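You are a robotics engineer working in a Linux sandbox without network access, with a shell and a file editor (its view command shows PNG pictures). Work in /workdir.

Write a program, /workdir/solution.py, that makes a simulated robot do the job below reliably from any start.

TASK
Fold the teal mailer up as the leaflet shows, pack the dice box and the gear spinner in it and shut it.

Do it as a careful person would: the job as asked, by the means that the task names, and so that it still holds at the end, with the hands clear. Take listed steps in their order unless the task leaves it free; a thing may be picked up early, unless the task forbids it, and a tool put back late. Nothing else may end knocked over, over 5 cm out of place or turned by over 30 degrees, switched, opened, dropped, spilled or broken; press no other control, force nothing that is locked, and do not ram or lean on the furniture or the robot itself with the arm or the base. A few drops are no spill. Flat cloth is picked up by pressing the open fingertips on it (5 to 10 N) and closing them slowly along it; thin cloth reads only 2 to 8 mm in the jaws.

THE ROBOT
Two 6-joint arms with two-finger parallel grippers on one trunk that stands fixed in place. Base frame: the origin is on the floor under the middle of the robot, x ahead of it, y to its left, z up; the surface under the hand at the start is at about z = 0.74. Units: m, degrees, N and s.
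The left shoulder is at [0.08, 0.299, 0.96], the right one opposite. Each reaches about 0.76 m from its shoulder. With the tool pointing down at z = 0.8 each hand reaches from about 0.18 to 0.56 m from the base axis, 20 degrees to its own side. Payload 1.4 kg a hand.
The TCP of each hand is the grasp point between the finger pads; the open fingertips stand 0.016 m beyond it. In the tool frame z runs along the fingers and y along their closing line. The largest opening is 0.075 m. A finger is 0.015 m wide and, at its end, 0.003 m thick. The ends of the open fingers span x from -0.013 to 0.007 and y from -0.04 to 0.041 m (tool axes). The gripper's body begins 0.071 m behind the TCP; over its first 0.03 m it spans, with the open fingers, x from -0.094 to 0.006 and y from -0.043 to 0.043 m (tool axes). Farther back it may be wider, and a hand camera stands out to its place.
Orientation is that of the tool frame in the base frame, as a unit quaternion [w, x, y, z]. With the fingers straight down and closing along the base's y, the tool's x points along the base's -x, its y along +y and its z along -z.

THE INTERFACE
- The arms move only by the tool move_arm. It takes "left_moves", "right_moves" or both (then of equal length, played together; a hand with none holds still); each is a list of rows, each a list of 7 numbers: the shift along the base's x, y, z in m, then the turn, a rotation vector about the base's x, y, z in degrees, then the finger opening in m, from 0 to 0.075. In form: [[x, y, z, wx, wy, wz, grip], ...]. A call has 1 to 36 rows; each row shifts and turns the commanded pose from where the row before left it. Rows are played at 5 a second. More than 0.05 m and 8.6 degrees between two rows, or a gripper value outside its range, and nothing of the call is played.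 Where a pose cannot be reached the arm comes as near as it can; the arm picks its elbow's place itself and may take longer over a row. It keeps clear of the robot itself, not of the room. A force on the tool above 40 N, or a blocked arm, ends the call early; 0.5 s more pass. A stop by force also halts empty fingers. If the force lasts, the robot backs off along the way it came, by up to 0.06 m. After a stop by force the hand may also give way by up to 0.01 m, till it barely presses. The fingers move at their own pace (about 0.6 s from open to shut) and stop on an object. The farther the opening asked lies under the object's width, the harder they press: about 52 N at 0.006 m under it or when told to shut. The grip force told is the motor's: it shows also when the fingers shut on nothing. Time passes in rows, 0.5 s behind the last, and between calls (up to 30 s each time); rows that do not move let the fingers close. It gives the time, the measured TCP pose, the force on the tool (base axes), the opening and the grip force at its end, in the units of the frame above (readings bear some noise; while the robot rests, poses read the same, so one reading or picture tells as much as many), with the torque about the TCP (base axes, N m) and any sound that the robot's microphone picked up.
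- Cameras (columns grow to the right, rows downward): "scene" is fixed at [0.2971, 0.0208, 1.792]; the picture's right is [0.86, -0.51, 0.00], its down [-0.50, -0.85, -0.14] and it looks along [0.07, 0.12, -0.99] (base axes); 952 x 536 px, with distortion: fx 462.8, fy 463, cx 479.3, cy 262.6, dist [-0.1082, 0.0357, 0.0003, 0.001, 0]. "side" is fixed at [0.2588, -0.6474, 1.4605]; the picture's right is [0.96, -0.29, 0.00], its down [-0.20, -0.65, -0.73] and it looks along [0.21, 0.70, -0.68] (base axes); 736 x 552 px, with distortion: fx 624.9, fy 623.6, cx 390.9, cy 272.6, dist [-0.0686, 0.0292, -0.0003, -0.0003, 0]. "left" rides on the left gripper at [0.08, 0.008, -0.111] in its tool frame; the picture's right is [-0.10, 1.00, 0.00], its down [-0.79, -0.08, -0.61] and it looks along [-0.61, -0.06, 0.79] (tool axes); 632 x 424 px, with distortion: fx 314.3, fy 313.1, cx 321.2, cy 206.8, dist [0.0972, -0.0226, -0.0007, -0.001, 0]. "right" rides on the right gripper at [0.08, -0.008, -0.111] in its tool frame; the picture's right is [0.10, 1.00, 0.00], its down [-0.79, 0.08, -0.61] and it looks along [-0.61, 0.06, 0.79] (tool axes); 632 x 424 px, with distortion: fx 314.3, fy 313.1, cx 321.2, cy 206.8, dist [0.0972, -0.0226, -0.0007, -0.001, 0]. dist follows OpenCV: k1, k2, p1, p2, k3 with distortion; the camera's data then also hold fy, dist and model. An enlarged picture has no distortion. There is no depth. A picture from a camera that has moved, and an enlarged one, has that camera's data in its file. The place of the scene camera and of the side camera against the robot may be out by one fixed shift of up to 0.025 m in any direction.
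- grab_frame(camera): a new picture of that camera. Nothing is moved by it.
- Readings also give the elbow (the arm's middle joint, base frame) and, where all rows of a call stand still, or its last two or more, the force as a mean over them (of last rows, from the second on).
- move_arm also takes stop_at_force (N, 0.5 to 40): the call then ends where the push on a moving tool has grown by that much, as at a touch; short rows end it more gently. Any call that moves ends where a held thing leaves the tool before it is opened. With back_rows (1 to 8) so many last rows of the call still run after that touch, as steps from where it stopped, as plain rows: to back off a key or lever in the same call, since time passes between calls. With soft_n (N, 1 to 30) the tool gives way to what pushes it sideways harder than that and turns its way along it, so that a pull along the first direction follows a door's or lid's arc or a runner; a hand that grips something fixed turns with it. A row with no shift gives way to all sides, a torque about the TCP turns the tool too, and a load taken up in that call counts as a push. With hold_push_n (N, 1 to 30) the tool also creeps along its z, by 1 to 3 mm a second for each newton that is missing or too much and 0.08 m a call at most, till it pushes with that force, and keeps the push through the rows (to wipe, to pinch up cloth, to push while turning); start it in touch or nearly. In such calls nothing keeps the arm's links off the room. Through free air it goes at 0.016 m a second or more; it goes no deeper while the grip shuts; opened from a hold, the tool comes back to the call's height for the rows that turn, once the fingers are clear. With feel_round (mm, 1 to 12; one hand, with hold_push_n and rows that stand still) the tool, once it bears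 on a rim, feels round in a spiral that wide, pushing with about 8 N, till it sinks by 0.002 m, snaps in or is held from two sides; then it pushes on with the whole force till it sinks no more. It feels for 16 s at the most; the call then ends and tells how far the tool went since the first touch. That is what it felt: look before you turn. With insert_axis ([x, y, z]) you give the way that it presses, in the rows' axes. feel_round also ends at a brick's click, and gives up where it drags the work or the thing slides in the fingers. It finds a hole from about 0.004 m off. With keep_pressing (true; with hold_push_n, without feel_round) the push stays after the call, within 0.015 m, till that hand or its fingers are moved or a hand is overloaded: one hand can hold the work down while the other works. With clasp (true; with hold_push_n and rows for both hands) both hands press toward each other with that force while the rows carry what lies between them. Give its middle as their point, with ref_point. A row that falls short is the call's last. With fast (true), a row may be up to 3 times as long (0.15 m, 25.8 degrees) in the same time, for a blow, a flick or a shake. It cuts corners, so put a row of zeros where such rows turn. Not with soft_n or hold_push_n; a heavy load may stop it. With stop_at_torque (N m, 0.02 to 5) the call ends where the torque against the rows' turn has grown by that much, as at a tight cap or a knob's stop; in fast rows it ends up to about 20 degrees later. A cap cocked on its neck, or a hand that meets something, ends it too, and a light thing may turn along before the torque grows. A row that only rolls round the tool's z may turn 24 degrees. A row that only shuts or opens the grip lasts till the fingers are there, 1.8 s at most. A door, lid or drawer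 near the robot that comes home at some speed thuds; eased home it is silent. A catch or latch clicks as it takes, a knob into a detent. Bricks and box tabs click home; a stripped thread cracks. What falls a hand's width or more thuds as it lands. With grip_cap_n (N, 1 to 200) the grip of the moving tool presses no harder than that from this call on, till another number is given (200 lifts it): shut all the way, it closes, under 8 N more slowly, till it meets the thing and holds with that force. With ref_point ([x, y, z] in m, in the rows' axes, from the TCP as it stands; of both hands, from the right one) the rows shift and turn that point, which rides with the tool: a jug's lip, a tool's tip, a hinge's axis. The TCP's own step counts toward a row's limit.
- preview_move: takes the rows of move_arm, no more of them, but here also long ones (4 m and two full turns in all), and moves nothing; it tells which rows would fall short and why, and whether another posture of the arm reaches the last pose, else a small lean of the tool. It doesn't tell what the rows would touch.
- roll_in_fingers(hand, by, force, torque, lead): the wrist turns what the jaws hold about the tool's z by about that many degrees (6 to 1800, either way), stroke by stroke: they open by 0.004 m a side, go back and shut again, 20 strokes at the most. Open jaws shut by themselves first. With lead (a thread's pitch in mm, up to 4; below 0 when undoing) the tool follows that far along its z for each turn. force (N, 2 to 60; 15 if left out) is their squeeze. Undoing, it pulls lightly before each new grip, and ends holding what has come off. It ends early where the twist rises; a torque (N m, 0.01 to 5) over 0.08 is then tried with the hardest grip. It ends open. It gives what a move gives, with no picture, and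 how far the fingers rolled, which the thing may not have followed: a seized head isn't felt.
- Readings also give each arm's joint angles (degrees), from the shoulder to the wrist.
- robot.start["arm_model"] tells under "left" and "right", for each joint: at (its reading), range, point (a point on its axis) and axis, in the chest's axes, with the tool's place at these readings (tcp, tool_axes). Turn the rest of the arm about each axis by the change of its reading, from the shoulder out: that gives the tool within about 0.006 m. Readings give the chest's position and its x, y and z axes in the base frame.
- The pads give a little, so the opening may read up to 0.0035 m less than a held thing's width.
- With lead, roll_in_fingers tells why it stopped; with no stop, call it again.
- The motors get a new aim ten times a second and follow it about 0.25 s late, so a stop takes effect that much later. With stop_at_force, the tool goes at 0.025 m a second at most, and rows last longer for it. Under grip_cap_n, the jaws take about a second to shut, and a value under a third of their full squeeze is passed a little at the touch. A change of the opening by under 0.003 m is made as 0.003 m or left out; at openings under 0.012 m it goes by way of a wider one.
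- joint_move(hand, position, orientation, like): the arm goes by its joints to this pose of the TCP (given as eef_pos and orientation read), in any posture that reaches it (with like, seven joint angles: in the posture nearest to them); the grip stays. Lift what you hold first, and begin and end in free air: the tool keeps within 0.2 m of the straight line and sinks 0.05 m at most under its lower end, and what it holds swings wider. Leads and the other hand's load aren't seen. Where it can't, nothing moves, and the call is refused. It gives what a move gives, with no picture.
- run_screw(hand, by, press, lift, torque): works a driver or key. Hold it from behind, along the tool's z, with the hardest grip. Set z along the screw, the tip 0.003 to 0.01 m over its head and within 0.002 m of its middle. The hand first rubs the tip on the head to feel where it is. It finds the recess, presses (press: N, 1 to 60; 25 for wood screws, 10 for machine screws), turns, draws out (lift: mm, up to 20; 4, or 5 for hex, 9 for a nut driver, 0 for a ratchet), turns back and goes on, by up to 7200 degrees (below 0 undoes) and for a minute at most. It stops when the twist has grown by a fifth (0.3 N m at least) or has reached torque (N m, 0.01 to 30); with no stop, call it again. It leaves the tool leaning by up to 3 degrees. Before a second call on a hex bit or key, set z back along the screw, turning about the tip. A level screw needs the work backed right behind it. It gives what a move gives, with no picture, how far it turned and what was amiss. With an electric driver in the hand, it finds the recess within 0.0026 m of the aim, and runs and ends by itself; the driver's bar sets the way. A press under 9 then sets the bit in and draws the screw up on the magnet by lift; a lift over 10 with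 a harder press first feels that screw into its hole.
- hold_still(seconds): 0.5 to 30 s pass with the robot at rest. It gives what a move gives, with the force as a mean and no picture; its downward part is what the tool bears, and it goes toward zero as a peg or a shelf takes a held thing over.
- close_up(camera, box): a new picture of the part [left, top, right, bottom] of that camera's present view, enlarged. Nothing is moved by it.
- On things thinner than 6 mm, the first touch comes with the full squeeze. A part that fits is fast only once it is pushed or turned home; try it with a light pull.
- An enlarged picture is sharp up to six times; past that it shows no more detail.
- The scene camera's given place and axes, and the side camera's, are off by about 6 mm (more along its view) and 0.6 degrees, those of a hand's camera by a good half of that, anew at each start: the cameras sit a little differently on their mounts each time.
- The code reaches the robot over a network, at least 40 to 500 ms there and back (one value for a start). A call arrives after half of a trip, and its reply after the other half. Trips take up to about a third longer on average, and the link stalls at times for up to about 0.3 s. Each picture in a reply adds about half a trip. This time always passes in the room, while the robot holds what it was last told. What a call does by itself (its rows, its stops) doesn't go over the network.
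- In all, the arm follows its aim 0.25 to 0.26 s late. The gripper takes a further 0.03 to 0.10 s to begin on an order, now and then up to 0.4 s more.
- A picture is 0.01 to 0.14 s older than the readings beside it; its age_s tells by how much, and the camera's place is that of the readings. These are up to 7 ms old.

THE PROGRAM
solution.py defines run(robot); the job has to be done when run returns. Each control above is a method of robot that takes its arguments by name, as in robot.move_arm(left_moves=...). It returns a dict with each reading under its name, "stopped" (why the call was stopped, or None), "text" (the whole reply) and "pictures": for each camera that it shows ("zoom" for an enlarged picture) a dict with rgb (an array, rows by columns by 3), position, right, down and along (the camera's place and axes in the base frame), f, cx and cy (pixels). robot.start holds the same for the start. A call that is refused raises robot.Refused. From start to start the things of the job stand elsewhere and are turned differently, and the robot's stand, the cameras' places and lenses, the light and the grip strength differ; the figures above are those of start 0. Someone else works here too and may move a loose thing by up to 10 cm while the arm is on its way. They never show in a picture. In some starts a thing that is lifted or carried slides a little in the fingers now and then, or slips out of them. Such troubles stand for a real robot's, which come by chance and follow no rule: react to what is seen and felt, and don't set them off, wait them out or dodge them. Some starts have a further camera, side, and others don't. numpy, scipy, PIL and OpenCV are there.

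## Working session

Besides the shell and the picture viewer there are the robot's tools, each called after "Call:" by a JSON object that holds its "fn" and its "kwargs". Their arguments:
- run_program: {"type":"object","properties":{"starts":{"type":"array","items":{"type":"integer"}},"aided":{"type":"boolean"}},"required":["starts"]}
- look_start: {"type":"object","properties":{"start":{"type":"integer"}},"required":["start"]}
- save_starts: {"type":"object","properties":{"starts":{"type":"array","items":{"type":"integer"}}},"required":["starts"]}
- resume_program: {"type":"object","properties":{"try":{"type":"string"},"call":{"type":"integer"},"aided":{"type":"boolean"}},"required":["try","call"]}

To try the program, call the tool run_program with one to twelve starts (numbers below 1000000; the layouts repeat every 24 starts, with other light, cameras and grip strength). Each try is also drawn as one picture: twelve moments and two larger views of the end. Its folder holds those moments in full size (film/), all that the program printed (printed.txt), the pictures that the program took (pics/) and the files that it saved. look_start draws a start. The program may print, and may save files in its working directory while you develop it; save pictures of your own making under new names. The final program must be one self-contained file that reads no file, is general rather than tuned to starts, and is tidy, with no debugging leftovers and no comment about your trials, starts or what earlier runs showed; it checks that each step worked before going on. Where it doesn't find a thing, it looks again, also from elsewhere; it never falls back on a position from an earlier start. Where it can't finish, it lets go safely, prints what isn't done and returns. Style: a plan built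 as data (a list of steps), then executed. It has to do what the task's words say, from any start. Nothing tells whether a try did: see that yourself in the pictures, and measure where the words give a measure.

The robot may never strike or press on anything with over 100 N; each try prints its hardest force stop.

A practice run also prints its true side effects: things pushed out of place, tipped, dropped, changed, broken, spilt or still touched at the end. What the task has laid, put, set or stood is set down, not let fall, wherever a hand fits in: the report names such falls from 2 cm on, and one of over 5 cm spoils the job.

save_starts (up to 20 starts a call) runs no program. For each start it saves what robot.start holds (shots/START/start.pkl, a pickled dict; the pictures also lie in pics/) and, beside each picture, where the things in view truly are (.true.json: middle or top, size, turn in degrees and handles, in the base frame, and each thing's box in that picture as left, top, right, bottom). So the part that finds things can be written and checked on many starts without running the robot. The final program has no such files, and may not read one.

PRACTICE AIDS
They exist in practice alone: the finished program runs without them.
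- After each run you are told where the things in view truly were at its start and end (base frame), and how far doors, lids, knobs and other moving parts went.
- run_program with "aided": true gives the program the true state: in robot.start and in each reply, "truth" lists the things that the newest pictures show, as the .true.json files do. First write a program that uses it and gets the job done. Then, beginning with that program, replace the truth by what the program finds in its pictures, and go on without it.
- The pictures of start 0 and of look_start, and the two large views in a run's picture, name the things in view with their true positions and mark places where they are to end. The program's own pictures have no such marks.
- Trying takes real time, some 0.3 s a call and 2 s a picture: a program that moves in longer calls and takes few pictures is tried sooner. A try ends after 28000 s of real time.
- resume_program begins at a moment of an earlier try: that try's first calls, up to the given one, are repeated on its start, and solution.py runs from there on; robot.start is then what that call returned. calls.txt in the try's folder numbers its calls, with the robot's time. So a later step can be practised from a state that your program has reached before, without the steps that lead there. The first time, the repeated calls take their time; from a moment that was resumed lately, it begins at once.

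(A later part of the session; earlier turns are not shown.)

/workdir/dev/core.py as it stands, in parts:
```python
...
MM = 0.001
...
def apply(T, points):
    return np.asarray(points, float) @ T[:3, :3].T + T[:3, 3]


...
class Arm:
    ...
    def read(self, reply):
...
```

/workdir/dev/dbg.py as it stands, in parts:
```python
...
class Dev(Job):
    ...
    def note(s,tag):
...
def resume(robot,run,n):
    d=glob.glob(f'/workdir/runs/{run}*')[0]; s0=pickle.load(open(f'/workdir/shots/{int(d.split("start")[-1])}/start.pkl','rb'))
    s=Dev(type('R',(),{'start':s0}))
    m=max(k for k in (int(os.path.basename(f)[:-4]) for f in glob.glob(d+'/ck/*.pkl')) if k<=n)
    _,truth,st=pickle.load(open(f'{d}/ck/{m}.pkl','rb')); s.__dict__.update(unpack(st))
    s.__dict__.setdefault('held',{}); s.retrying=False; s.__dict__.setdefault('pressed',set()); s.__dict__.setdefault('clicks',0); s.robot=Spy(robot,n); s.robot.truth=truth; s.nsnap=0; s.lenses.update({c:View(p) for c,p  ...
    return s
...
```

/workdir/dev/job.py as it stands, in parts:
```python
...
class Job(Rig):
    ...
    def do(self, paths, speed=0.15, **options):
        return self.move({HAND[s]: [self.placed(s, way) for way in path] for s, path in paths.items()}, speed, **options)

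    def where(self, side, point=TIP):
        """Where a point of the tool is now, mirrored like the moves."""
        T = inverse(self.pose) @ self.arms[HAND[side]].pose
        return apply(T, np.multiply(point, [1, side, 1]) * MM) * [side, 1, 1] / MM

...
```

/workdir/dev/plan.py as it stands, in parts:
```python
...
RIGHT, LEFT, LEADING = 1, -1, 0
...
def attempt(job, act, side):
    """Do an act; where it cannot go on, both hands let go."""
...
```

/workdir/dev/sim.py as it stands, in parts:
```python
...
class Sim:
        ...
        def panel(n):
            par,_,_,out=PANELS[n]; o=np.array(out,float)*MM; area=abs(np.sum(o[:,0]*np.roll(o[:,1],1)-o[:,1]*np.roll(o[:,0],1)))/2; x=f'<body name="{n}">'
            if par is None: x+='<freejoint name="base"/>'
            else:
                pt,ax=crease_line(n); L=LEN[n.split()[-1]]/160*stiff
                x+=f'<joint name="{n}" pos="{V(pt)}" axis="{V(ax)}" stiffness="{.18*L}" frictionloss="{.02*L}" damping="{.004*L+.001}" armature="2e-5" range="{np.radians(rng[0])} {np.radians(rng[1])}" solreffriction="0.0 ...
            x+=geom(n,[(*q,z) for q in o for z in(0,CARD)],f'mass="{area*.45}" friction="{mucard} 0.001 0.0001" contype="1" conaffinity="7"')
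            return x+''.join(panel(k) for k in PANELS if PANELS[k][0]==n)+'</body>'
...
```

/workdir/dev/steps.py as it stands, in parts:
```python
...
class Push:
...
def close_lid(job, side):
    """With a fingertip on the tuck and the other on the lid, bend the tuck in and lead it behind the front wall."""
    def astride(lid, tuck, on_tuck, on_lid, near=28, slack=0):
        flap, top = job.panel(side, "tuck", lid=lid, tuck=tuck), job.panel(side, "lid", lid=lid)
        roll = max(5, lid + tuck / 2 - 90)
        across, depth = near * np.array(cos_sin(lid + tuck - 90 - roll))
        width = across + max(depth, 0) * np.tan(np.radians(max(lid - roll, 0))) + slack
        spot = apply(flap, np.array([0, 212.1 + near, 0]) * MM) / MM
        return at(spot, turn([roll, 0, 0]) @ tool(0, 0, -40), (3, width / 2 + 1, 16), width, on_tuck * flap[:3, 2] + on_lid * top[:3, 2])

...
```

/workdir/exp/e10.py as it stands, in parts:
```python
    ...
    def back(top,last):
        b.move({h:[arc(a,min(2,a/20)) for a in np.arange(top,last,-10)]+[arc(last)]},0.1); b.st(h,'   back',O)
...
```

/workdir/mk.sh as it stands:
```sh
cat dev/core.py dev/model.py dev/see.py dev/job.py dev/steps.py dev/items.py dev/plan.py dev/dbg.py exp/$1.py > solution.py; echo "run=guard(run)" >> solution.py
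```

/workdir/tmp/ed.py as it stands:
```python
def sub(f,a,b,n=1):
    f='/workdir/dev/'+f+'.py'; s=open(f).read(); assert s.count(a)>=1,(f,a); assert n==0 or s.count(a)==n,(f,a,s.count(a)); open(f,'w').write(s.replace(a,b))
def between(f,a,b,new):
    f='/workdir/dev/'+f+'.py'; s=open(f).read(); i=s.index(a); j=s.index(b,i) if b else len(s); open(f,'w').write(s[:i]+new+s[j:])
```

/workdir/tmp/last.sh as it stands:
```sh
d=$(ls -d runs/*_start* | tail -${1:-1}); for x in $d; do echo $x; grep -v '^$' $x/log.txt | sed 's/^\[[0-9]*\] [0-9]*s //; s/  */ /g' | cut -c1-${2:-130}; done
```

```bash
cd /workdir && sh tmp/last.sh
```

```text
runs/108_start119
SEE 426,-3,-90 ERR(2.5,-1.5,0.2) lid=-5 lt=93(-5) li=86(+6) rt=93(-4) ri=86(+6)
start: rw=100 lw=92 tuck=63 ri=86 lid=-5 | d-2,-2,0
side pressed: | d-5,-2,-1 R(72,-18,75) F(2,0,18) w31
above: tuck=64 lid=-4 | d-5,-2,-1 L(-3,61,184) F(1,3,1) w40
lid4: lid=9 | d-5,-2,-1 L(-3,42,178) F(2,3,1) w43
lid12: tuck=65 lid=19 | d-5,-2,-1 L(-2,22,169) F(1,2,2) w40
lid25: tuck=69 lid=32 | d-5,-2,-1 L(-3,-2,153) F(2,2,2) w37
lid35: tuck=81 lid=43 | d-5,-2,-1 L(-2,-14,134) F(1,1,3) w37
lid38: tuck=92 lid=47 | d-5,-2,-1 L(-1,-17,124) F(-1,-4,3) w34
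lid43: tuck=97 lid=60 | d-5,-2,-1 L(0,-27,105) F(1,-1,2) w32
lid50: tuck=92 lid=68 | d-5,-2,-1 L(-1,-34,96) F(2,-2,2) w32
lid59: tuck=82 lid=76 | d-5,-2,-1 L(0,-41,84) F(1,-2,2) w32
lid67: tuck=78 lid=80 front=91 | d-5,-2,-1 L(-1,-45,75) F(-2,-5,8) w32
lid70: tuck=75 lid=82 | d-5,-2,-1 L(-1,-47,70) F(-1,-4,5) w35
lid71: tuck=71 lid=83 back=91 | d-6,3,-1 L(2,-45,68) F(0,-1,4) w35
press3: tuck=63 | d-6,-3,1 L(2,-57,68) F(1,0,0) w60
press5: tuck=51 lid=86 | d-6,-3,1 L(1,-58,65) F(-2,-2,8) w60
press8: tuck=46 | d-6,-3,1 L(0,-57,63) F(-4,-3,16) w60
closed: tuck=58 lid=51 | d-3,4,0
```

```bash
cd /workdir && cat > tmp/e.py <<'E'
exec(open('tmp/ed.py').read())
between('steps','''    for step in ((lid + 8, tuck + 1''','''    job.do({side: [astride(70, 105''','''    holding_back = 0
    for step in ((lid + 8, tuck + 1, 0.5, 0, 31, 15), (12, tuck + 4, 1, 0, 31, 10), (24, tuck + 11, 1.5, 0, 31, 6), (33, tuck + 22, 2, 0, 31, 3),
                 (36, 101, 2.7, 0.3, 30), (40, 113, 3, 0.8, 29), (49, 115, 3, 1.7), (59, 114, 3, 2.5), (67, 110, 3, 3)):
        way = astride(*step[:3], step[3] - holding_back, *step[4:])
        job.do({side: [way]}, 0.05)
        ahead = (job.where(side, way.point / MM) - apply(way.pose, way.point) / MM) @ job.panel(side, "lid", lid=step[0])[:3, 2]
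        holding_back = np.clip(holding_back + 0.1 * (ahead - 1), 0, 2)
        job.note(f"lid{step[0]:.0f} {ahead:.0f} {holding_back:.1f}")
''')
E
python3 tmp/e.py && sh mk.sh g2; sed -n '/    holding_back = 0/,/lid70/p' dev/steps.py | tail -4
```

```text
        holding_back = np.clip(holding_back + 0.1 * (ahead - 1), 0, 2)
        job.note(f"lid{step[0]:.0f} {ahead:.0f} {holding_back:.1f}")
    job.do({side: [astride(70, 105, 1.5, 3.5)]}, 0.05)
    job.note("lid70")
```

Call:
{"fn": "resume_program", "kwargs": {"try": "101_start119", "call": 700, "aided": true}}

```text
start 119: the program ran to its end; ended at 1460 s after 30 calls; force stops 0; side effects: none; picture: runs/109_start119/film.png
truly, at the start (base frame, m): teal mailer middle [0.541, 0.095, 0.741], turned 103.0 degrees; dice box middle [0.408, -0.22, 0.749], turned -172.0 degrees; teal mailer inside top [0.537, 0.094, 0.743], turned 103.0 degrees; gear spinner middle [0.481, 0.411, 0.748], turned -167.0 degrees; teal mailer tuck flap middle [0.308, 0.041, 0.741], turned to -0.0 degrees (shut 90.0, open 0.0); teal mailer left lid wing middle [0.404, -0.034, 0.741], turned to 0.0 degrees (shut 90.0, open 0.0); teal mailer lid middle [0.383, 0.058, 0.741], turned to -0.0 degrees (shut 90.0, open 0.0); teal mailer left back ear middle [0.486, -0.023, 0.741], turned to 0.0 degrees (shut 90.0, open 0.0); teal mailer right lid wing middle [0.361, 0.15, 0.741], turned to 0.0 degrees (shut 90.0, open 0.0); teal mailer back wall middle [0.461, 0.076, 0.741], turned to -0.0 degrees (shut 90.0, open 0.0); teal mailer right back ear middle [0.439, 0.176, 0.741], turned to 0.0 degrees (shut 90.0, open 0.0); teal mailer left outer wall middle [0.567, -0.016, 0.741], turned to -0.0 degrees (shut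 90.0, open 0.0); teal mailer left wall top middle [0.575, -0.049, 0.741], turned to -0.0 degrees (shut 90.0, open 0.0); teal mailer left inner wall middle [0.582, -0.081, 0.741], turned to -0.0 degrees (shut 90.0, open 0.0); teal mailer right outer wall middle [0.515, 0.206, 0.741], turned to -0.0 degrees (shut 90.0, open 0.0); teal mailer right wall top middle [0.507, 0.239, 0.741], turned to -0.0 degrees (shut 90.0, open 0.0)
truly, at the end (base frame, m): teal mailer middle [0.44, 0.0, 0.741], turned -90.0 degrees; dice box middle [0.444, -0.028, 0.752], turned 177.0 degrees; teal mailer inside top [0.444, 0.0, 0.743], turned -90.0 degrees; gear spinner middle [0.457, 0.027, 0.751], turned 153.0 degrees; teal mailer left wall top middle [0.441, 0.08, 0.802], turned to 92.8 degrees (shut 90.0, open 0.0); teal mailer right wall top middle [0.44, -0.081, 0.802], turned to 92.8 degrees (shut 90.0, open 0.0); teal mailer right outer wall middle [0.44, -0.084, 0.772], turned to 89.6 degrees (shut 90.0, open 0.0); teal mailer left outer wall middle [0.441, 0.083, 0.772], turned to 89.6 degrees (shut 90.0, open 0.0); teal mailer right inner wall middle [0.44, -0.077, 0.773], turned to 86.5 degrees (shut 90.0, open 0.0); teal mailer left inner wall middle [0.441, 0.076, 0.773], turned to 86.5 degrees (shut 90.0, open 0.0); teal mailer left lid wing middle [0.442, 0.071, 0.778], turned to 92.1 degrees (shut 90.0, open 0.0); teal mailer right lid wing middle [0.441, -0.069, 0.778], turned to 99.6 degrees (shut 90.0, open 0.0); teal mailer right back ear middle [0.468, -0.081, 0.77], turned to 89.8 degrees (shut 90.0, open 0.0); teal mailer left back ear middle [0.469, 0.079, 0.77], turned to 89.5 degrees (shut 90.0, open 0.0); teal mailer lid middle [0.441, 0.0, 0.8], turned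 to 91.5 degrees (shut 90.0, open 0.0); teal mailer front wall middle [0.388, 0.0, 0.772], turned to 89.2 degrees (shut 90.0, open 0.0)
truly, parts that move: teal mailer tuck flap turns from 90 (shut) to 0 (open) degrees: -0 at the start, -0 to 107.5 on the way, 88.1 at the end; teal mailer left lid wing turns from 90 (shut) to 0 (open) degrees: 0 at the start, 0 to 92.1 on the way, 92.1 at the end; teal mailer lid turns from 90 (shut) to 0 (open) degrees: -0 at the start, -4.9 to 91.5 on the way, 91.5 at the end; teal mailer left back ear turns from 90 (shut) to 0 (open) degrees: 0 at the start, 0 to 89.5 on the way, 89.5 at the end; teal mailer right lid wing turns from 90 (shut) to 0 (open) degrees: 0 at the start, 0 to 99.6 on the way, 99.6 at the end; teal mailer back wall turns from 90 (shut) to 0 (open) degrees: -0 at the start, -0 to 91.2 on the way, 91.2 at the end; teal mailer right back ear turns from 90 (shut) to 0 (open) degrees: 0 at the start, 0 to 90.2 on the way, 89.8 at the end; teal mailer left outer wall turns from 90 (shut) to 0 (open) degrees: -0 at the start, -0 to 89.6 on the way, 89.6 at the end
```

```bash
cd /workdir && sh tmp/last.sh
```

```text
runs/109_start119
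SEE 426,-3,-90 ERR(2.3,-0.9,0.2) lid=-5 lo=90(+3) lt=93(-5) li=86(+6) rt=93(-4) ri=86(+6)
start: rw=100 lw=92 tuck=63 ri=86 lid=-5 | d-1,-2,0
side pressed: | d-3,-2,0 R(73,-17,75) F(2,-1,19) w31
above: tuck=64 lid=-4 | d-3,-2,0 L(-3,61,185) F(2,4,1) w40
lid5 0 0.0: lid=9 | d-3,-2,0 L(-2,41,177) F(1,3,2) w43
lid12 2 0.1: lid=17 | d-3,-2,0 L(-1,25,171) F(1,3,1) w40
lid24 2 0.2: tuck=70 lid=30 | d-3,-2,0 L(-2,2,155) F(1,3,2) w37
lid33 1 0.1: tuck=80 lid=39 | d-3,-2,0 L(-1,-9,141) F(1,1,4) w37
lid36 3 0.4: tuck=94 lid=44 | d-3,-2,0 L(-1,-12,129) F(0,-1,4) w34
lid40 8 1.1: tuck=103 lid=50 | d-3,-2,0 L(0,-17,119) F(0,-3,4) w32
lid49 8 1.8: lid=59 | d-3,-2,0 L(-1,-26,108) F(-1,-2,4) w32
lid59 6 2.0: tuck=108 lid=66 | d-3,-1,-1 L(-2,-29,95) F(0,-2,2) w32
lid67 6 2.0: lid=74 | d-4,-1,-1 L(-2,-34,83) F(0,-3,3) w32
lid70: tuck=99 lid=79 | d-4,-1,-1 L(0,-39,74) F(1,0,2) w33
lid71: back=90 | d-4,0,-1
press3: tuck=96 lid=84 | d-4,-2,-1 L(2,-55,69) F(-1,-1,1) w60
press5: tuck=88 lid=92 back=91 | d-4,-2,-1 L(4,-59,58) F(1,1,5) w60
press8: | d-4,-2,-1
closed: | d-3,1,-1
```

```bash
cd /workdir && cat > tmp/e.py <<'E'
exec(open('tmp/ed.py').read())
sub('steps','(36, 101, 2.7, 0.3, 30), (40, 113, 3, 0.8, 29), (49, 115, 3, 1.7), (59, 114, 3, 2.5), (67, 110, 3, 3)','(36, 103, 2.9, 0.2, 30), (40, 116, 3.4, 0.6, 29), (49, 117, 3.4, 1.5), (59, 116, 3.4, 2.3), (67, 111, 3, 3)')
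sub('steps','''"""With a fingertip on the tuck and the other on the lid, bend the tuck in and lead it behind the front wall."""''','''"""With a fingertip on the tuck and the other on the lid, swing the lid up, bend the tuck in and lead it behind
    the front wall; a lid that runs ahead of the tuck is held back."""''')
E
python3 tmp/e.py && cat > exp/g2.py <<'E'
def run(robot):
    j=resume(robot,'103_start119',722)
    j.note('start'); attempt(j,close_lid,LEFT)
E
sh mk.sh g2
```

```text
(no output)
```

Call:
{"fn": "resume_program", "kwargs": {"try": "103_start119", "call": 722, "aided": true}}

```text
start 119: the program ran to its end; ended at 1433 s after 19 calls; force stops 0; side effects: none; picture: runs/110_start119/film.png
truly, at the start (base frame, m): teal mailer middle [0.541, 0.095, 0.741], turned 103.0 degrees; dice box middle [0.408, -0.22, 0.749], turned -172.0 degrees; teal mailer inside top [0.537, 0.094, 0.743], turned 103.0 degrees; gear spinner middle [0.481, 0.411, 0.748], turned -167.0 degrees; teal mailer tuck flap middle [0.308, 0.041, 0.741], turned to -0.0 degrees (shut 90.0, open 0.0); teal mailer left lid wing middle [0.404, -0.034, 0.741], turned to 0.0 degrees (shut 90.0, open 0.0); teal mailer lid middle [0.383, 0.058, 0.741], turned to -0.0 degrees (shut 90.0, open 0.0); teal mailer left back ear middle [0.486, -0.023, 0.741], turned to 0.0 degrees (shut 90.0, open 0.0); teal mailer right lid wing middle [0.361, 0.15, 0.741], turned to 0.0 degrees (shut 90.0, open 0.0); teal mailer back wall middle [0.461, 0.076, 0.741], turned to -0.0 degrees (shut 90.0, open 0.0); teal mailer right back ear middle [0.439, 0.176, 0.741], turned to 0.0 degrees (shut 90.0, open 0.0); teal mailer left outer wall middle [0.567, -0.016, 0.741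], turned to -0.0 degrees (shut 90.0, open 0.0); teal mailer left wall top middle [0.575, -0.049, 0.741], turned to -0.0 degrees (shut 90.0, open 0.0); teal mailer left inner wall middle [0.582, -0.081, 0.741], turned to -0.0 degrees (shut 90.0, open 0.0); teal mailer right outer wall middle [0.515, 0.206, 0.741], turned to -0.0 degrees (shut 90.0, open 0.0); teal mailer right wall top middle [0.507, 0.239, 0.741], turned to -0.0 degrees (shut 90.0, open 0.0)
truly, at the end (base frame, m): teal mailer middle [0.435, 0.002, 0.741], turned -95.0 degrees; dice box middle [0.44, -0.022, 0.752], turned 176.0 degrees; teal mailer inside top [0.439, 0.002, 0.743], turned -95.0 degrees; gear spinner middle [0.46, 0.029, 0.751], turned 157.0 degrees; teal mailer right wall top middle [0.428, -0.078, 0.802], turned to 94.7 degrees (shut 90.0, open 0.0); teal mailer right front ear middle [0.399, -0.075, 0.771], turned to 89.5 degrees (shut 90.0, open 0.0); teal mailer left wall top middle [0.441, 0.082, 0.802], turned to 93.4 degrees (shut 90.0, open 0.0); teal mailer right outer wall middle [0.428, -0.081, 0.772], turned to 89.6 degrees (shut 90.0, open 0.0); teal mailer right inner wall middle [0.429, -0.074, 0.772], turned to 84.6 degrees (shut 90.0, open 0.0); teal mailer left front ear middle [0.412, 0.085, 0.771], turned to 89.5 degrees (shut 90.0, open 0.0); teal mailer right lid wing middle [0.431, -0.065, 0.778], turned to 100.6 degrees (shut 90.0, open 0.0); teal mailer right back ear middle [0.457, -0.08, 0.77], turned to 89.6 degrees (shut 90.0, open 0.0); teal mailer left outer wall middle [0.442, 0.086, 0.772], turned to 89.6 degrees (shut 90.0, open 0.0); teal mailer left inner wall middle [0.441, 0.079, 0.772], turned to 85.9 degrees (shut 90.0, open 0.0); teal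 mailer left lid wing middle [0.442, 0.074, 0.778], turned to 90.2 degrees (shut 90.0, open 0.0); teal mailer left back ear middle [0.469, 0.08, 0.77], turned to 89.5 degrees (shut 90.0, open 0.0)
truly, parts that move: teal mailer tuck flap turns from 90 (shut) to 0 (open) degrees: -0 at the start, -0.1 to 115.6 on the way, 88.1 at the end; teal mailer left lid wing turns from 90 (shut) to 0 (open) degrees: 0 at the start, 0 to 172 on the way, 90.2 at the end; teal mailer lid turns from 90 (shut) to 0 (open) degrees: -0 at the start, -39.3 to 91.5 on the way, 91.5 at the end; teal mailer left back ear turns from 90 (shut) to 0 (open) degrees: 0 at the start, -1.2 to 170.9 on the way, 89.5 at the end; teal mailer right lid wing turns from 90 (shut) to 0 (open) degrees: 0 at the start, -8.9 to 172 on the way, 100.6 at the end; teal mailer back wall turns from 90 (shut) to 0 (open) degrees: -0 at the start, -0.1 to 140.3 on the way, 88.5 at the end; teal mailer right back ear turns from 90 (shut) to 0 (open) degrees: 0 at the start, -8.3 to 170.7 on the way, 89.6 at the end; teal mailer left outer wall turns from 90 (shut) to 0 (open) degrees: -0 at the start, -0.1 to 90.4 on the way, 89.6 at the end
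```

```bash
cd /workdir && sh tmp/last.sh 1 90
```

```text
runs/110_start119
start: tuck=65 | d1,-3,0
side pressed: rt=95 ri=84 | d1,-3,0[(1, 0)] R(69,-12,78) F(-1,0,18) w30
above: tuck=68 lid=-16 | d1,-3,0 L(-3,81,184) F(3,6,2) w37
lid-7 -3 0.0: tuck=69 lid=-8 back=91 | d1,-3,0 L(-3,64,184) F(0,5,1) w40
lid12 -1 0.0: tuck=78 lid=11 | d1,-3,0 L(-4,24,170) F(2,5,2) w40
lid24 -4 0.0: tuck=85 lid=21 | d1,-3,0 L(-4,5,157) F(0,1,2) w37
lid33 -9 0.0: tuck=105 | d1,-3,0 L(-5,-2,142) F(0,1,1) w37
lid36 -13 0.0: tuck=116 | d1,-3,0 L(-5,0,136) F(-1,-3,5) w34
lid40 -14 0.0: lid=28 | d1,-2,-1 L(-5,-3,134) F(-2,-3,7) w29
lid49 -13 0.0: lid=40 back=88 | d2,-2,-1 L(-6,-14,123) F(-3,-2,8) w29
lid59 -3 0.0: lid=59 | d2,-2,-1 L(-5,-27,102) F(1,-2,5) w29
lid67 2 0.1: tuck=109 rw=113 lid=72 | d4,2,-3 L(-7,-32,84) F(2,0,3) w30
lid70: tuck=105 rw=122 lid=73 | d4,2,-3 R(68,-14,77) F(0,1,18) w30 L(-6,-35,79) F(1,-1,3) 
lid71: tuck=100 lid=77 rw=101 | d3,3,-3[(1, 0)] L(-5,-36,75) F(2,-1,2) w34
press3: tuck=95 lid=84 | d2,-2,-4[(1, 0)] L(-1,-57,69) F(1,-1,3) w60
press5: tuck=88 lid=92 | d2,-2,-4 L(1,-61,58) F(-1,-1,9) w60
press8: | d2,-1,-4
closed: | d4,2,-4
```

```bash
cd /workdir && cat > tmp/e.py <<'E'
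exec(open('tmp/ed.py').read())
sub('steps','0.1 * (ahead - 1), 0, 2)','0.1 * (ahead - 1), -1 if step[1] > 100 else 0, 2)')
E
python3 tmp/e.py && python3 mkfinal.py && cp solution.py final_v6.py && rm -rf dev_bak15 && cp -r dev dev_bak15 && awk 'length>130' solution.py | wc -l; grep -c "job.note" solution.py; python3 -c "import solution; print(len(solution.PLAN))"
```

```text
0
0
24
```

Call:
{"fn": "run_program", "kwargs": {"starts": [143,139,120,121,122]}}

```text
start 143: the program ran to its end; ended at 1553 s after 760 calls; force stops 1, the hardest at 40 N; side effects: none; picture: runs/111_start143/film.png
truly, at the start (base frame, m): teal mailer middle [0.541, 0.095, 0.741], turned 103.0 degrees; dice box middle [0.408, -0.22, 0.749], turned -172.0 degrees; teal mailer inside top [0.537, 0.094, 0.743], turned 103.0 degrees; gear spinner middle [0.481, 0.411, 0.748], turned -167.0 degrees; teal mailer right lid wing middle [0.361, 0.15, 0.741], turned to 0.0 degrees (shut 90.0, open 0.0); teal mailer right back ear middle [0.439, 0.176, 0.741], turned to 0.0 degrees (shut 90.0, open 0.0); teal mailer lid middle [0.383, 0.058, 0.741], turned to -0.0 degrees (shut 90.0, open 0.0); teal mailer tuck flap middle [0.308, 0.041, 0.741], turned to -0.0 degrees (shut 90.0, open 0.0); teal mailer right wall top middle [0.507, 0.239, 0.741], turned to -0.0 degrees (shut 90.0, open 0.0); teal mailer right inner wall middle [0.5, 0.271, 0.741], turned to -0.0 degrees (shut 90.0, open 0.0); teal mailer right outer wall middle [0.515, 0.206, 0.741], turned to -0.0 degrees (shut 90.0, open 0.0); teal mailer back wall middle [0.461, 0.076, 0.741], turned to -0.0 degrees (shut 90.0, open 0.0); teal mailer left lid wing middle [0.404, -0.034, 0.741], turned to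 0.0 degrees (shut 90.0, open 0.0); teal mailer right front ear middle [0.596, 0.213, 0.741], turned to -0.0 degrees (shut 90.0, open 0.0); teal mailer left back ear middle [0.486, -0.023, 0.741], turned to 0.0 degrees (shut 90.0, open 0.0); teal mailer front wall middle [0.621, 0.114, 0.741], turned to 0.0 degrees (shut 90.0, open 0.0)
truly, at the end (base frame, m): teal mailer middle [0.435, -0.003, 0.741], turned -85.0 degrees; dice box middle [0.443, -0.028, 0.752], turned -177.0 degrees; teal mailer inside top [0.439, -0.003, 0.743], turned -85.0 degrees; gear spinner middle [0.439, 0.023, 0.751], turned 158.0 degrees; teal mailer right wall top middle [0.442, -0.083, 0.802], turned to 94.8 degrees (shut 90.0, open 0.0); teal mailer left wall top middle [0.428, 0.077, 0.802], turned to 93.4 degrees (shut 90.0, open 0.0); teal mailer right front ear middle [0.413, -0.085, 0.771], turned to 89.5 degrees (shut 90.0, open 0.0); teal mailer right outer wall middle [0.443, -0.086, 0.772], turned to 89.6 degrees (shut 90.0, open 0.0); teal mailer right lid wing middle [0.442, -0.071, 0.778], turned to 100.5 degrees (shut 90.0, open 0.0); teal mailer right inner wall middle [0.442, -0.079, 0.772], turned to 84.5 degrees (shut 90.0, open 0.0); teal mailer left front ear middle [0.399, 0.074, 0.771], turned to 89.4 degrees (shut 90.0, open 0.0); teal mailer left outer wall middle [0.428, 0.08, 0.772], turned to 89.6 degrees (shut 90.0, open 0.0); teal mailer left inner wall middle [0.428, 0.073, 0.772], turned to 85.9 degrees (shut 90.0, open 0.0); teal mailer left lid wing middle [0.431, 0.065, 0.778], turned to 100.2 degrees (shut 90.0, open 0.0); teal mailer right back ear middle [0.47, -0.08, 0.77], turned to 89.5 degrees (shut 90.0, open 0.0); teal mailer left back ear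 middle [0.456, 0.079, 0.77], turned to 89.5 degrees (shut 90.0, open 0.0)
truly, parts that move: teal mailer right lid wing turns from 90 (shut) to 0 (open) degrees: 0 at the start, 0 to 172 on the way, 100.5 at the end; teal mailer right back ear turns from 90 (shut) to 0 (open) degrees: 0 at the start, 0 to 164.2 on the way, 89.5 at the end; teal mailer lid turns from 90 (shut) to 0 (open) degrees: -0 at the start, -38.8 to 91.5 on the way, 91.5 at the end; teal mailer tuck flap turns from 90 (shut) to 0 (open) degrees: -0 at the start, -0 to 115.7 on the way, 88.1 at the end; teal mailer right wall top turns from 90 (shut) to 0 (open) degrees: -0 at the start, -0.4 to 95.1 on the way, 94.8 at the end; teal mailer right inner wall turns from 90 (shut) to 0 (open) degrees: -0 at the start, -0 to 103.1 on the way, 84.5 at the end; teal mailer right outer wall turns from 90 (shut) to 0 (open) degrees: -0 at the start, -0.1 to 99.5 on the way, 89.6 at the end; teal mailer back wall turns from 90 (shut) to 0 (open) degrees: -0 at the start, -0 to 131.5 on the way, 91.2 at the end
0 s: find the flat mailer
149 s: set the gear spinner aside
175 s: set the dice box aside
201 s: turn the flat mailer toward the hands
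221 s: turn the flat mailer toward the hands
239 s: turn the flat mailer toward the hands
258 s: turn the flat mailer toward the hands
276 s: turn the flat mailer toward the hands
295 s: turn the flat mailer toward the hands
314 s: turn the flat mailer toward the hands
332 s: turn the flat mailer toward the hands
350 s: tip a wing up
374 s: fold the back wall up
439 s: slide the mailer clear of the table's edge
458 s: tip the front wall up
481 s: fold the front wall up
539 s: draw the mailer to where both hands reach it
563 s: fold the left ears in
624 s: fold the right ears in
693 s: tip the right wall up
720 s: tip the right wall up
744 s: fold the right wall up
792 s: push the front wall upright
839 s: roll the right wall in
886 s: press the right wall's tab into its slot
916 s: draw the mailer to where both hands reach it
940 s: tip the left wall up
965 s: tip the left wall up
989 s: fold the left wall up
1036 s: roll the left wall in
1097 s: press the left wall's tab into its slot
1134 s: pack the gear spinner
1173 s: slide the gear spinner aside to make room
1201 s: pack the dice box
1236 s: slide the gear spinner clear of the lid's flaps
1264 s: slide the dice box clear of the lid's flaps
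1294 s: fold the right wing
1342 s: fold the left wing
  broken off: stopped in row 1 (right hand): the force on the tool passed its limit at 40 N (the readings are from after the stop); the commanded pose is now the measured one
1402 s: draw the mailer to where both hands reach it
1421 s: fold the tuck flap
1460 s: shut the lid
1506 s: press the lid home
The mailer is folded, packed and shut.

start 139: the program ran to its end; ended at 1563 s after 733 calls; force stops 0; side effects: none; picture: runs/111_start139/film.png
truly, at the start (base frame, m): teal mailer middle [0.512, -0.184, 0.741], turned 66.0 degrees; dice box middle [0.615, -0.467, 0.749], turned -5.0 degrees; teal mailer inside top [0.509, -0.183, 0.743], turned 66.0 degrees; gear spinner middle [0.413, 0.067, 0.748], turned -147.0 degrees; teal mailer left lid wing middle [0.325, -0.203, 0.741], turned to 0.0 degrees (shut 90.0, open 0.0); teal mailer left back ear middle [0.396, -0.244, 0.741], turned to 0.0 degrees (shut 90.0, open 0.0); teal mailer left inner wall middle [0.437, -0.349, 0.741], turned to -0.0 degrees (shut 90.0, open 0.0); teal mailer left wall top middle [0.451, -0.319, 0.741], turned to -0.0 degrees (shut 90.0, open 0.0); teal mailer lid middle [0.364, -0.117, 0.741], turned to -0.0 degrees (shut 90.0, open 0.0); teal mailer left outer wall middle [0.465, -0.288, 0.741], turned to -0.0 degrees (shut 90.0, open 0.0); teal mailer tuck flap middle [0.295, -0.085, 0.741], turned to -0.0 degrees (shut 90.0, open 0.0); teal mailer back wall middle [0.437, -0.15, 0.741], turned to -0.0 degrees (shut 90.0, open 0.0); teal mailer left front ear middle [0.543, -0.311, 0.741], turned to -0.0 degrees (shut 90.0, open 0.0); teal mailer right lid wing middle [0.403, -0.031, 0.741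], turned to 0.0 degrees (shut 90.0, open 0.0); teal mailer right back ear middle [0.481, -0.058, 0.741], turned to 0.0 degrees (shut 90.0, open 0.0); teal mailer front wall middle [0.587, -0.218, 0.741], turned to 0.0 degrees (shut 90.0, open 0.0)
truly, at the end (base frame, m): teal mailer middle [0.414, -0.014, 0.741], turned -92.0 degrees; dice box middle [0.421, -0.038, 0.752], turned -2.0 degrees; teal mailer inside top [0.418, -0.014, 0.743], turned -92.0 degrees; gear spinner middle [0.427, 0.014, 0.751], turned -139.0 degrees; teal mailer right wall top middle [0.411, -0.094, 0.802], turned to 94.5 degrees (shut 90.0, open 0.0); teal mailer left wall top middle [0.418, 0.066, 0.802], turned to 93.6 degrees (shut 90.0, open 0.0); teal mailer right front ear middle [0.382, -0.093, 0.771], turned to 89.6 degrees (shut 90.0, open 0.0); teal mailer left front ear middle [0.388, 0.067, 0.771], turned to 89.4 degrees (shut 90.0, open 0.0); teal mailer right outer wall middle [0.411, -0.097, 0.772], turned to 89.6 degrees (shut 90.0, open 0.0); teal mailer left outer wall middle [0.418, 0.07, 0.772], turned to 89.6 degrees (shut 90.0, open 0.0); teal mailer right inner wall middle [0.411, -0.09, 0.772], turned to 84.8 degrees (shut 90.0, open 0.0); teal mailer right lid wing middle [0.413, -0.082, 0.778], turned to 100.9 degrees (shut 90.0, open 0.0); teal mailer left inner wall middle [0.417, 0.062, 0.772], turned to 85.7 degrees (shut 90.0, open 0.0); teal mailer left lid wing middle [0.418, 0.054, 0.778], turned to 100.0 degrees (shut 90.0, open 0.0); teal mailer right back ear middle [0.44, -0.095, 0.77], turned to 89.5 degrees (shut 90.0, open 0.0); teal mailer left back ear middle [0.446, 0.065, 0.77], turned to 89.5 degrees (shut 90.0, open 0.0)
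truly, parts that move: teal mailer left lid wing turns from 90 (shut) to 0 (open) degrees: 0 at the start, -0.9 to 172 on the way, 100 at the end; teal mailer left back ear turns from 90 (shut) to 0 (open) degrees: 0 at the start, -0.6 to 161.5 on the way, 89.5 at the end; teal mailer left inner wall turns from 90 (shut) to 0 (open) degrees: -0 at the start, -0 to 106.3 on the way, 85.7 at the end; teal mailer left wall top turns from 90 (shut) to 0 (open) degrees: -0 at the start, -1.3 to 98.4 on the way, 93.6 at the end; teal mailer lid turns from 90 (shut) to 0 (open) degrees: -0 at the start, -36.9 to 91.5 on the way, 91.5 at the end; teal mailer left outer wall turns from 90 (shut) to 0 (open) degrees: -0 at the start, -0.1 to 90.4 on the way, 89.6 at the end; teal mailer tuck flap turns from 90 (shut) to 0 (open) degrees: -0 at the start, -0 to 115.6 on the way, 88.1 at the end; teal mailer back wall turns from 90 (shut) to 0 (open) degrees: -0 at the start, -0.1 to 134.6 on the way, 91.2 at the end
0 s: find the flat mailer
162 s: set the gear spinner aside
189 s: turn the flat mailer toward the hands
210 s: turn the flat mailer toward the hands
230 s: turn the flat mailer toward the hands
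250 s: turn the flat mailer toward the hands
270 s: turn the flat mailer toward the hands
289 s: turn the flat mailer toward the hands
309 s: turn the flat mailer toward the hands
328 s: turn the flat mailer toward the hands
348 s: turn the flat mailer toward the hands
367 s: tip a wing up
392 s: fold the back wall up
457 s: slide the mailer clear of the table's edge
476 s: tip the front wall up
503 s: fold the front wall up
560 s: draw the mailer to where both hands reach it
582 s: fold the left ears in
641 s: fold the right ears in
711 s: tip the right wall up
744 s: fold the right wall up
798 s: push the front wall upright
850 s: roll the right wall in
896 s: press the right wall's tab into its slot
933 s: tip the left wall up
972 s: tip the left wall up
1001 s: fold the left wall up
1054 s: roll the left wall in
1114 s: press the left wall's tab into its slot
1149 s: pack the gear spinner
1193 s: slide the gear spinner aside to make room
1223 s: pack the dice box
  broken off: the dice box has met something
1257 s: pack the dice box
1289 s: slide the gear spinner clear of the lid's flaps
1321 s: fold the right wing
1374 s: fold the left wing
1424 s: fold the tuck flap
1466 s: shut the lid
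1518 s: press the lid home
The mailer is folded, packed and shut.

start 120: the program ran to its end; ended at 1320 s after 694 calls; force stops 0; side effects: none; picture: runs/111_start120/film.png
truly, at the start (base frame, m): teal mailer middle [0.44, 0.169, 0.741], turned -165.0 degrees; dice box middle [0.361, -0.267, 0.749], turned 139.0 degrees; teal mailer inside top [0.441, 0.165, 0.743], turned -165.0 degrees; gear spinner middle [0.288, 0.341, 0.748], turned 146.0 degrees; teal mailer front wall middle [0.419, 0.248, 0.741], turned to 0.0 degrees (shut 90.0, open 0.0); teal mailer right front ear middle [0.32, 0.221, 0.741], turned to -0.0 degrees (shut 90.0, open 0.0); teal mailer left front ear middle [0.518, 0.273, 0.741], turned to -0.0 degrees (shut 90.0, open 0.0); teal mailer right lid wing middle [0.39, -0.012, 0.741], turned to 0.0 degrees (shut 90.0, open 0.0); teal mailer right back ear middle [0.361, 0.065, 0.741], turned to 0.0 degrees (shut 90.0, open 0.0); teal mailer right outer wall middle [0.33, 0.14, 0.741], turned to -0.0 degrees (shut 90.0, open 0.0); teal mailer right wall top middle [0.297, 0.132, 0.741], turned to -0.0 degrees (shut 90.0, open 0.0); teal mailer right inner wall middle [0.265, 0.123, 0.741], turned to -0.0 degrees (shut 90.0, open 0.0); teal mailer left outer wall middle [0.55, 0.198, 0.741], turned to -0.0 degrees (shut 90.0, open 0.0); teal mailer left wall top middle [0.583, 0.207, 0.741], turned to -0.0 degrees (shut 90.0, open 0.0); teal mailer lid middle [0.481, 0.012, 0.741], turned to -0.0 degrees (shut 90.0, open 0.0); teal mailer tuck flap middle [0.501, -0.062, 0.741], turned to -0.0 degrees (shut 90.0, open 0.0)
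truly, at the end (base frame, m): teal mailer middle [0.424, -0.001, 0.741], turned -91.0 degrees; dice box middle [0.428, -0.026, 0.752], turned 177.0 degrees; teal mailer inside top [0.428, -0.001, 0.743], turned -91.0 degrees; gear spinner middle [0.435, 0.024, 0.751], turned 60.0 degrees; teal mailer right wall top middle [0.423, -0.081, 0.802], turned to 94.7 degrees (shut 90.0, open 0.0); teal mailer left wall top middle [0.425, 0.079, 0.802], turned to 93.0 degrees (shut 90.0, open 0.0); teal mailer right front ear middle [0.394, -0.08, 0.771], turned to 89.6 degrees (shut 90.0, open 0.0); teal mailer right outer wall middle [0.423, -0.084, 0.772], turned to 89.6 degrees (shut 90.0, open 0.0); teal mailer left front ear middle [0.396, 0.08, 0.771], turned to 89.5 degrees (shut 90.0, open 0.0); teal mailer left outer wall middle [0.425, 0.083, 0.772], turned to 89.6 degrees (shut 90.0, open 0.0); teal mailer right inner wall middle [0.423, -0.077, 0.772], turned to 84.6 degrees (shut 90.0, open 0.0); teal mailer right lid wing middle [0.424, -0.069, 0.778], turned to 100.6 degrees (shut 90.0, open 0.0); teal mailer left lid wing middle [0.426, 0.069, 0.778], turned to 96.1 degrees (shut 90.0, open 0.0); teal mailer left inner wall middle [0.425, 0.076, 0.772], turned to 86.3 degrees (shut 90.0, open 0.0); teal mailer right back ear middle [0.451, -0.081, 0.77], turned to 89.5 degrees (shut 90.0, open 0.0); teal mailer left back ear middle [0.453, 0.079, 0.77], turned to 89.5 degrees (shut 90.0, open 0.0)
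truly, parts that move: teal mailer front wall turns from 90 (shut) to 0 (open) degrees: 0 at the start, 0 to 143.6 on the way, 89.2 at the end; teal mailer right front ear turns from 90 (shut) to 0 (open) degrees: -0 at the start, -20.1 to 167.9 on the way, 89.6 at the end; teal mailer left front ear turns from 90 (shut) to 0 (open) degrees: -0 at the start, -20.1 to 164.9 on the way, 89.5 at the end; teal mailer right lid wing turns from 90 (shut) to 0 (open) degrees: 0 at the start, -1.1 to 172 on the way, 100.6 at the end; teal mailer right back ear turns from 90 (shut) to 0 (open) degrees: 0 at the start, 0 to 166.7 on the way, 89.5 at the end; teal mailer right outer wall turns from 90 (shut) to 0 (open) degrees: -0 at the start, -0.1 to 105.9 on the way, 89.6 at the end; teal mailer right wall top turns from 90 (shut) to 0 (open) degrees: -0 at the start, -0.3 to 97.8 on the way, 94.7 at the end; teal mailer right inner wall turns from 90 (shut) to 0 (open) degrees: -0 at the start, -0 to 105.8 on the way, 84.6 at the end
0 s: find the flat mailer
136 s: set the gear spinner aside
161 s: set the dice box aside
186 s: turn the flat mailer toward the hands
203 s: turn the flat mailer toward the hands
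220 s: turn the flat mailer toward the hands
238 s: turn the flat mailer toward the hands
255 s: turn the flat mailer toward the hands
272 s: tip a wing up
296 s: fold the back wall up
358 s: slide the mailer clear of the table's edge
378 s: tip the front wall up
400 s: fold the front wall up
453 s: draw the mailer to where both hands reach it
473 s: fold the left ears in
530 s: fold the right ears in
591 s: tip the right wall up
618 s: fold the right wall up
663 s: push the front wall upright
708 s: roll the right wall in
754 s: press the right wall's tab into its slot
782 s: draw the mailer to where both hands reach it
804 s: tip the left wall up
827 s: tip the left wall up
849 s: fold the left wall up
894 s: roll the left wall in
950 s: press the left wall's tab into its slot
974 s: pack the gear spinner
1015 s: slide the gear spinner aside to make room
1040 s: pack the dice box
1071 s: slide the gear spinner clear of the lid's flaps
1097 s: fold the right wing
1144 s: fold the left wing
1194 s: fold the tuck flap
1233 s: shut the lid
1277 s: press the lid home
The mailer is folded, packed and shut.

start 121: the program ran to its end; ended at 1214 s after 720 calls; force stops 0; side effects: none; picture: runs/111_start121/film.png
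truly, at the start (base frame, m): teal mailer middle [0.463, 0.024, 0.741], turned -43.0 degrees; dice box middle [0.417, -0.259, 0.749], turned 50.0 degrees; teal mailer inside top [0.466, 0.027, 0.743], turned -43.0 degrees; gear spinner middle [0.497, 0.301, 0.748], turned -79.0 degrees; teal mailer left inner wall middle [0.331, 0.147, 0.741], turned to -0.0 degrees (shut 90.0, open 0.0); teal mailer left wall top middle [0.355, 0.125, 0.741], turned to -0.0 degrees (shut 90.0, open 0.0); teal mailer left lid wing middle [0.505, 0.207, 0.741], turned to 0.0 degrees (shut 90.0, open 0.0); teal mailer left back ear middle [0.443, 0.153, 0.741], turned to 0.0 degrees (shut 90.0, open 0.0)
truly, at the end (base frame, m): teal mailer middle [0.423, -0.007, 0.741], turned -86.0 degrees; dice box middle [0.428, -0.031, 0.752], turned 0.0 degrees; teal mailer inside top [0.427, -0.006, 0.743], turned -86.0 degrees; gear spinner middle [0.43, 0.019, 0.751], turned -88.0 degrees; teal mailer right wall top middle [0.429, -0.087, 0.802], turned to 94.7 degrees (shut 90.0, open 0.0); teal mailer left wall top middle [0.418, 0.073, 0.802], turned to 93.3 degrees (shut 90.0, open 0.0); teal mailer right front ear middle [0.399, -0.089, 0.771], turned to 89.5 degrees (shut 90.0, open 0.0); teal mailer left front ear middle [0.389, 0.071, 0.771], turned to 89.5 degrees (shut 90.0, open 0.0); teal mailer right outer wall middle [0.429, -0.09, 0.772], turned to 89.6 degrees (shut 90.0, open 0.0); teal mailer left outer wall middle [0.418, 0.077, 0.772], turned to 89.6 degrees (shut 90.0, open 0.0); teal mailer right lid wing middle [0.429, -0.074, 0.778], turned to 100.2 degrees (shut 90.0, open 0.0); teal mailer right inner wall middle [0.428, -0.083, 0.772], turned to 84.6 degrees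 (shut 90.0, open 0.0); teal mailer left inner wall middle [0.418, 0.07, 0.772], turned to 86.0 degrees (shut 90.0, open 0.0); teal mailer left lid wing middle [0.42, 0.062, 0.778], turned to 99.6 degrees (shut 90.0, open 0.0); teal mailer left back ear middle [0.446, 0.075, 0.77], turned to 89.5 degrees (shut 90.0, open 0.0); teal mailer right back ear middle [0.457, -0.085, 0.77], turned to 89.5 degrees (shut 90.0, open 0.0)
truly, parts that move: teal mailer left inner wall turns from 90 (shut) to 0 (open) degrees: -0 at the start, -0.3 to 104.7 on the way, 86 at the end; teal mailer left wall top turns from 90 (shut) to 0 (open) degrees: -0 at the start, -0 to 98.4 on the way, 93.3 at the end; teal mailer left lid wing turns from 90 (shut) to 0 (open) degrees: 0 at the start, 0 to 172 on the way, 99.6 at the end; teal mailer left back ear turns from 90 (shut) to 0 (open) degrees: 0 at the start, -0.2 to 166.9 on the way, 89.5 at the end; teal mailer left outer wall turns from 90 (shut) to 0 (open) degrees: -0 at the start, -0.1 to 90.4 on the way, 89.6 at the end; teal mailer left front ear turns from 90 (shut) to 0 (open) degrees: -0 at the start, -13.7 to 167.9 on the way, 89.5 at the end; teal mailer front wall turns from 90 (shut) to 0 (open) degrees: 0 at the start, 0 to 141.4 on the way, 89.3 at the end; teal mailer back wall turns from 90 (shut) to 0 (open) degrees: -0 at the start, -0.1 to 133.8 on the way, 91.2 at the end
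0 s: find the flat mailer
107 s: set the gear spinner aside
143 s: set the dice box aside
162 s: turn the flat mailer toward the hands
178 s: turn the flat mailer toward the hands
192 s: tip a wing up
215 s: fold the back wall up
270 s: slide the mailer clear of the table's edge
286 s: tip the front wall up
308 s: fold the front wall up
357 s: draw the mailer to where both hands reach it
380 s: fold the left ears in
430 s: fold the right ears in
486 s: tip the right wall up
510 s: tip the right wall up
531 s: fold the right wall up
571 s: push the front wall upright
609 s: roll the right wall in
648 s: press the right wall's tab into its slot
675 s: tip the left wall up
703 s: fold the left wall up
742 s: roll the left wall in
796 s: press the left wall's tab into its slot
830 s: pack the gear spinner
  broken off: the gear spinner has slipped from the fingers
867 s: pack the gear spinner
894 s: slide the gear spinner aside to make room
919 s: pack the dice box
  broken off: the dice box has met something
948 s: draw the mailer to where both hands reach it
962 s: pack the dice box
986 s: slide the gear spinner clear of the lid's flaps
1010 s: fold the right wing
1055 s: fold the left wing
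1100 s: fold the tuck flap
1137 s: shut the lid
1179 s: press the lid home
The mailer is folded, packed and shut.

start 122: the program ran to its end; ended at 1367 s after 702 calls; force stops 0; side effects: none; picture: runs/111_start122/film.png
truly, at the start (base frame, m): teal mailer middle [0.337, -0.048, 0.741], turned -93.0 degrees; dice box middle [0.4, -0.302, 0.749], turned 66.0 degrees; teal mailer inside top [0.341, -0.048, 0.743], turned -93.0 degrees; gear spinner middle [0.258, 0.259, 0.748], turned -150.0 degrees; teal mailer left inner wall middle [0.347, 0.133, 0.741], turned to -0.0 degrees (shut 90.0, open 0.0); teal mailer left wall top middle [0.345, 0.1, 0.741], turned to -0.0 degrees (shut 90.0, open 0.0); teal mailer left outer wall middle [0.343, 0.066, 0.741], turned to -0.0 degrees (shut 90.0, open 0.0); teal mailer left front ear middle [0.262, 0.059, 0.741], turned to -0.0 degrees (shut 90.0, open 0.0); teal mailer left back ear middle [0.423, 0.05, 0.741], turned to 0.0 degrees (shut 90.0, open 0.0); teal mailer right outer wall middle [0.331, -0.162, 0.741], turned to -0.0 degrees (shut 90.0, open 0.0); teal mailer right front ear middle [0.252, -0.146, 0.741], turned to -0.0 degrees (shut 90.0, open 0.0); teal mailer right wall top middle [0.33, -0.196, 0.741], turned to -0.0 degrees (shut 90.0, open 0.0); teal mailer right inner wall middle [0.328, -0.228, 0.741], turned to -0.0 degrees (shut 90.0, open 0.0); teal mailer front wall middle [0.256, -0.044, 0.741], turned to 0.0 degrees (shut 90.0, open 0.0); teal mailer right back ear middle [0.412, -0.155, 0.741], turned to 0.0 degrees (shut 90.0, open 0.0); teal mailer back wall middle [0.419, -0.052, 0.741], turned to -0.0 degrees (shut 90.0, open 0.0)
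truly, at the end (base frame, m): teal mailer middle [0.419, 0.007, 0.741], turned -91.0 degrees; dice box middle [0.423, -0.018, 0.752], turned -9.0 degrees; teal mailer inside top [0.423, 0.007, 0.743], turned -91.0 degrees; gear spinner middle [0.429, 0.032, 0.751], turned -101.0 degrees; teal mailer left wall top middle [0.421, 0.087, 0.802], turned to 93.4 degrees (shut 90.0, open 0.0); teal mailer right wall top middle [0.417, -0.073, 0.802], turned to 94.8 degrees (shut 90.0, open 0.0); teal mailer left front ear middle [0.392, 0.088, 0.771], turned to 89.5 degrees (shut 90.0, open 0.0); teal mailer left outer wall middle [0.421, 0.091, 0.772], turned to 89.6 degrees (shut 90.0, open 0.0); teal mailer left lid wing middle [0.422, 0.075, 0.778], turned to 100.4 degrees (shut 90.0, open 0.0); teal mailer left inner wall middle [0.421, 0.084, 0.772], turned to 86.0 degrees (shut 90.0, open 0.0); teal mailer right front ear middle [0.388, -0.072, 0.771], turned to 89.5 degrees (shut 90.0, open 0.0); teal mailer right outer wall middle [0.417, -0.076, 0.772], turned to 89.6 degrees (shut 90.0, open 0.0); teal mailer left back ear middle [0.449, 0.087, 0.77], turned to 89.5 degrees (shut 90.0, open 0.0); teal mailer right inner wall middle [0.417, -0.069, 0.772], turned to 84.5 degrees (shut 90.0, open 0.0); teal mailer right lid wing middle [0.418, -0.061, 0.778], turned to 100.3 degrees (shut 90.0, open 0.0); teal mailer right back ear middle [0.445, -0.073, 0.77], turned to 89.5 degrees (shut 90.0, open 0.0)
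truly, parts that move: teal mailer left inner wall turns from 90 (shut) to 0 (open) degrees: -0 at the start, -0.2 to 109.4 on the way, 86 at the end; teal mailer left wall top turns from 90 (shut) to 0 (open) degrees: -0 at the start, -0.4 to 98.3 on the way, 93.4 at the end; teal mailer left outer wall turns from 90 (shut) to 0 (open) degrees: -0 at the start, -0.1 to 90.4 on the way, 89.6 at the end; teal mailer left front ear turns from 90 (shut) to 0 (open) degrees: -0 at the start, -21.2 to 169.3 on the way, 89.5 at the end; teal mailer left back ear turns from 90 (shut) to 0 (open) degrees: 0 at the start, 0 to 165.4 on the way, 89.5 at the end; teal mailer right outer wall turns from 90 (shut) to 0 (open) degrees: -0 at the start, -0.1 to 102.1 on the way, 89.6 at the end; teal mailer right front ear turns from 90 (shut) to 0 (open) degrees: -0 at the start, -21.2 to 164.1 on the way, 89.5 at the end; teal mailer right wall top turns from 90 (shut) to 0 (open) degrees: -0 at the start, -0 to 97.9 on the way, 94.8 at the end
0 s: find the flat mailer
133 s: set the gear spinner aside
156 s: set the dice box aside
179 s: turn the flat mailer toward the hands
196 s: turn the flat mailer toward the hands
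211 s: turn the flat mailer toward the hands
227 s: turn the flat mailer toward the hands
242 s: tip a wing up
265 s: fold the back wall up
325 s: slide the mailer clear of the table's edge
343 s: tip the front wall up
365 s: fold the front wall up
426 s: draw the mailer to where both hands reach it
446 s: fold the left ears in
501 s: fold the right ears in
566 s: tip the right wall up
593 s: tip the right wall up
615 s: fold the right wall up
659 s: push the front wall upright
705 s: roll the right wall in
750 s: press the right wall's tab into its slot
783 s: tip the left wall up
813 s: tip the left wall up
835 s: fold the left wall up
882 s: roll the left wall in
950 s: press the left wall's tab into its slot
982 s: pack the gear spinner
1021 s: slide the gear spinner aside to make room
1048 s: pack the dice box
1078 s: slide the gear spinner clear of the lid's flaps
1104 s: slide the dice box clear of the lid's flaps
1132 s: draw the mailer to where both hands reach it
1150 s: fold the right wing
1194 s: fold the left wing
1243 s: fold the tuck flap
1280 s: shut the lid
1327 s: press the lid home
The mailer is folded, packed and shut.
```

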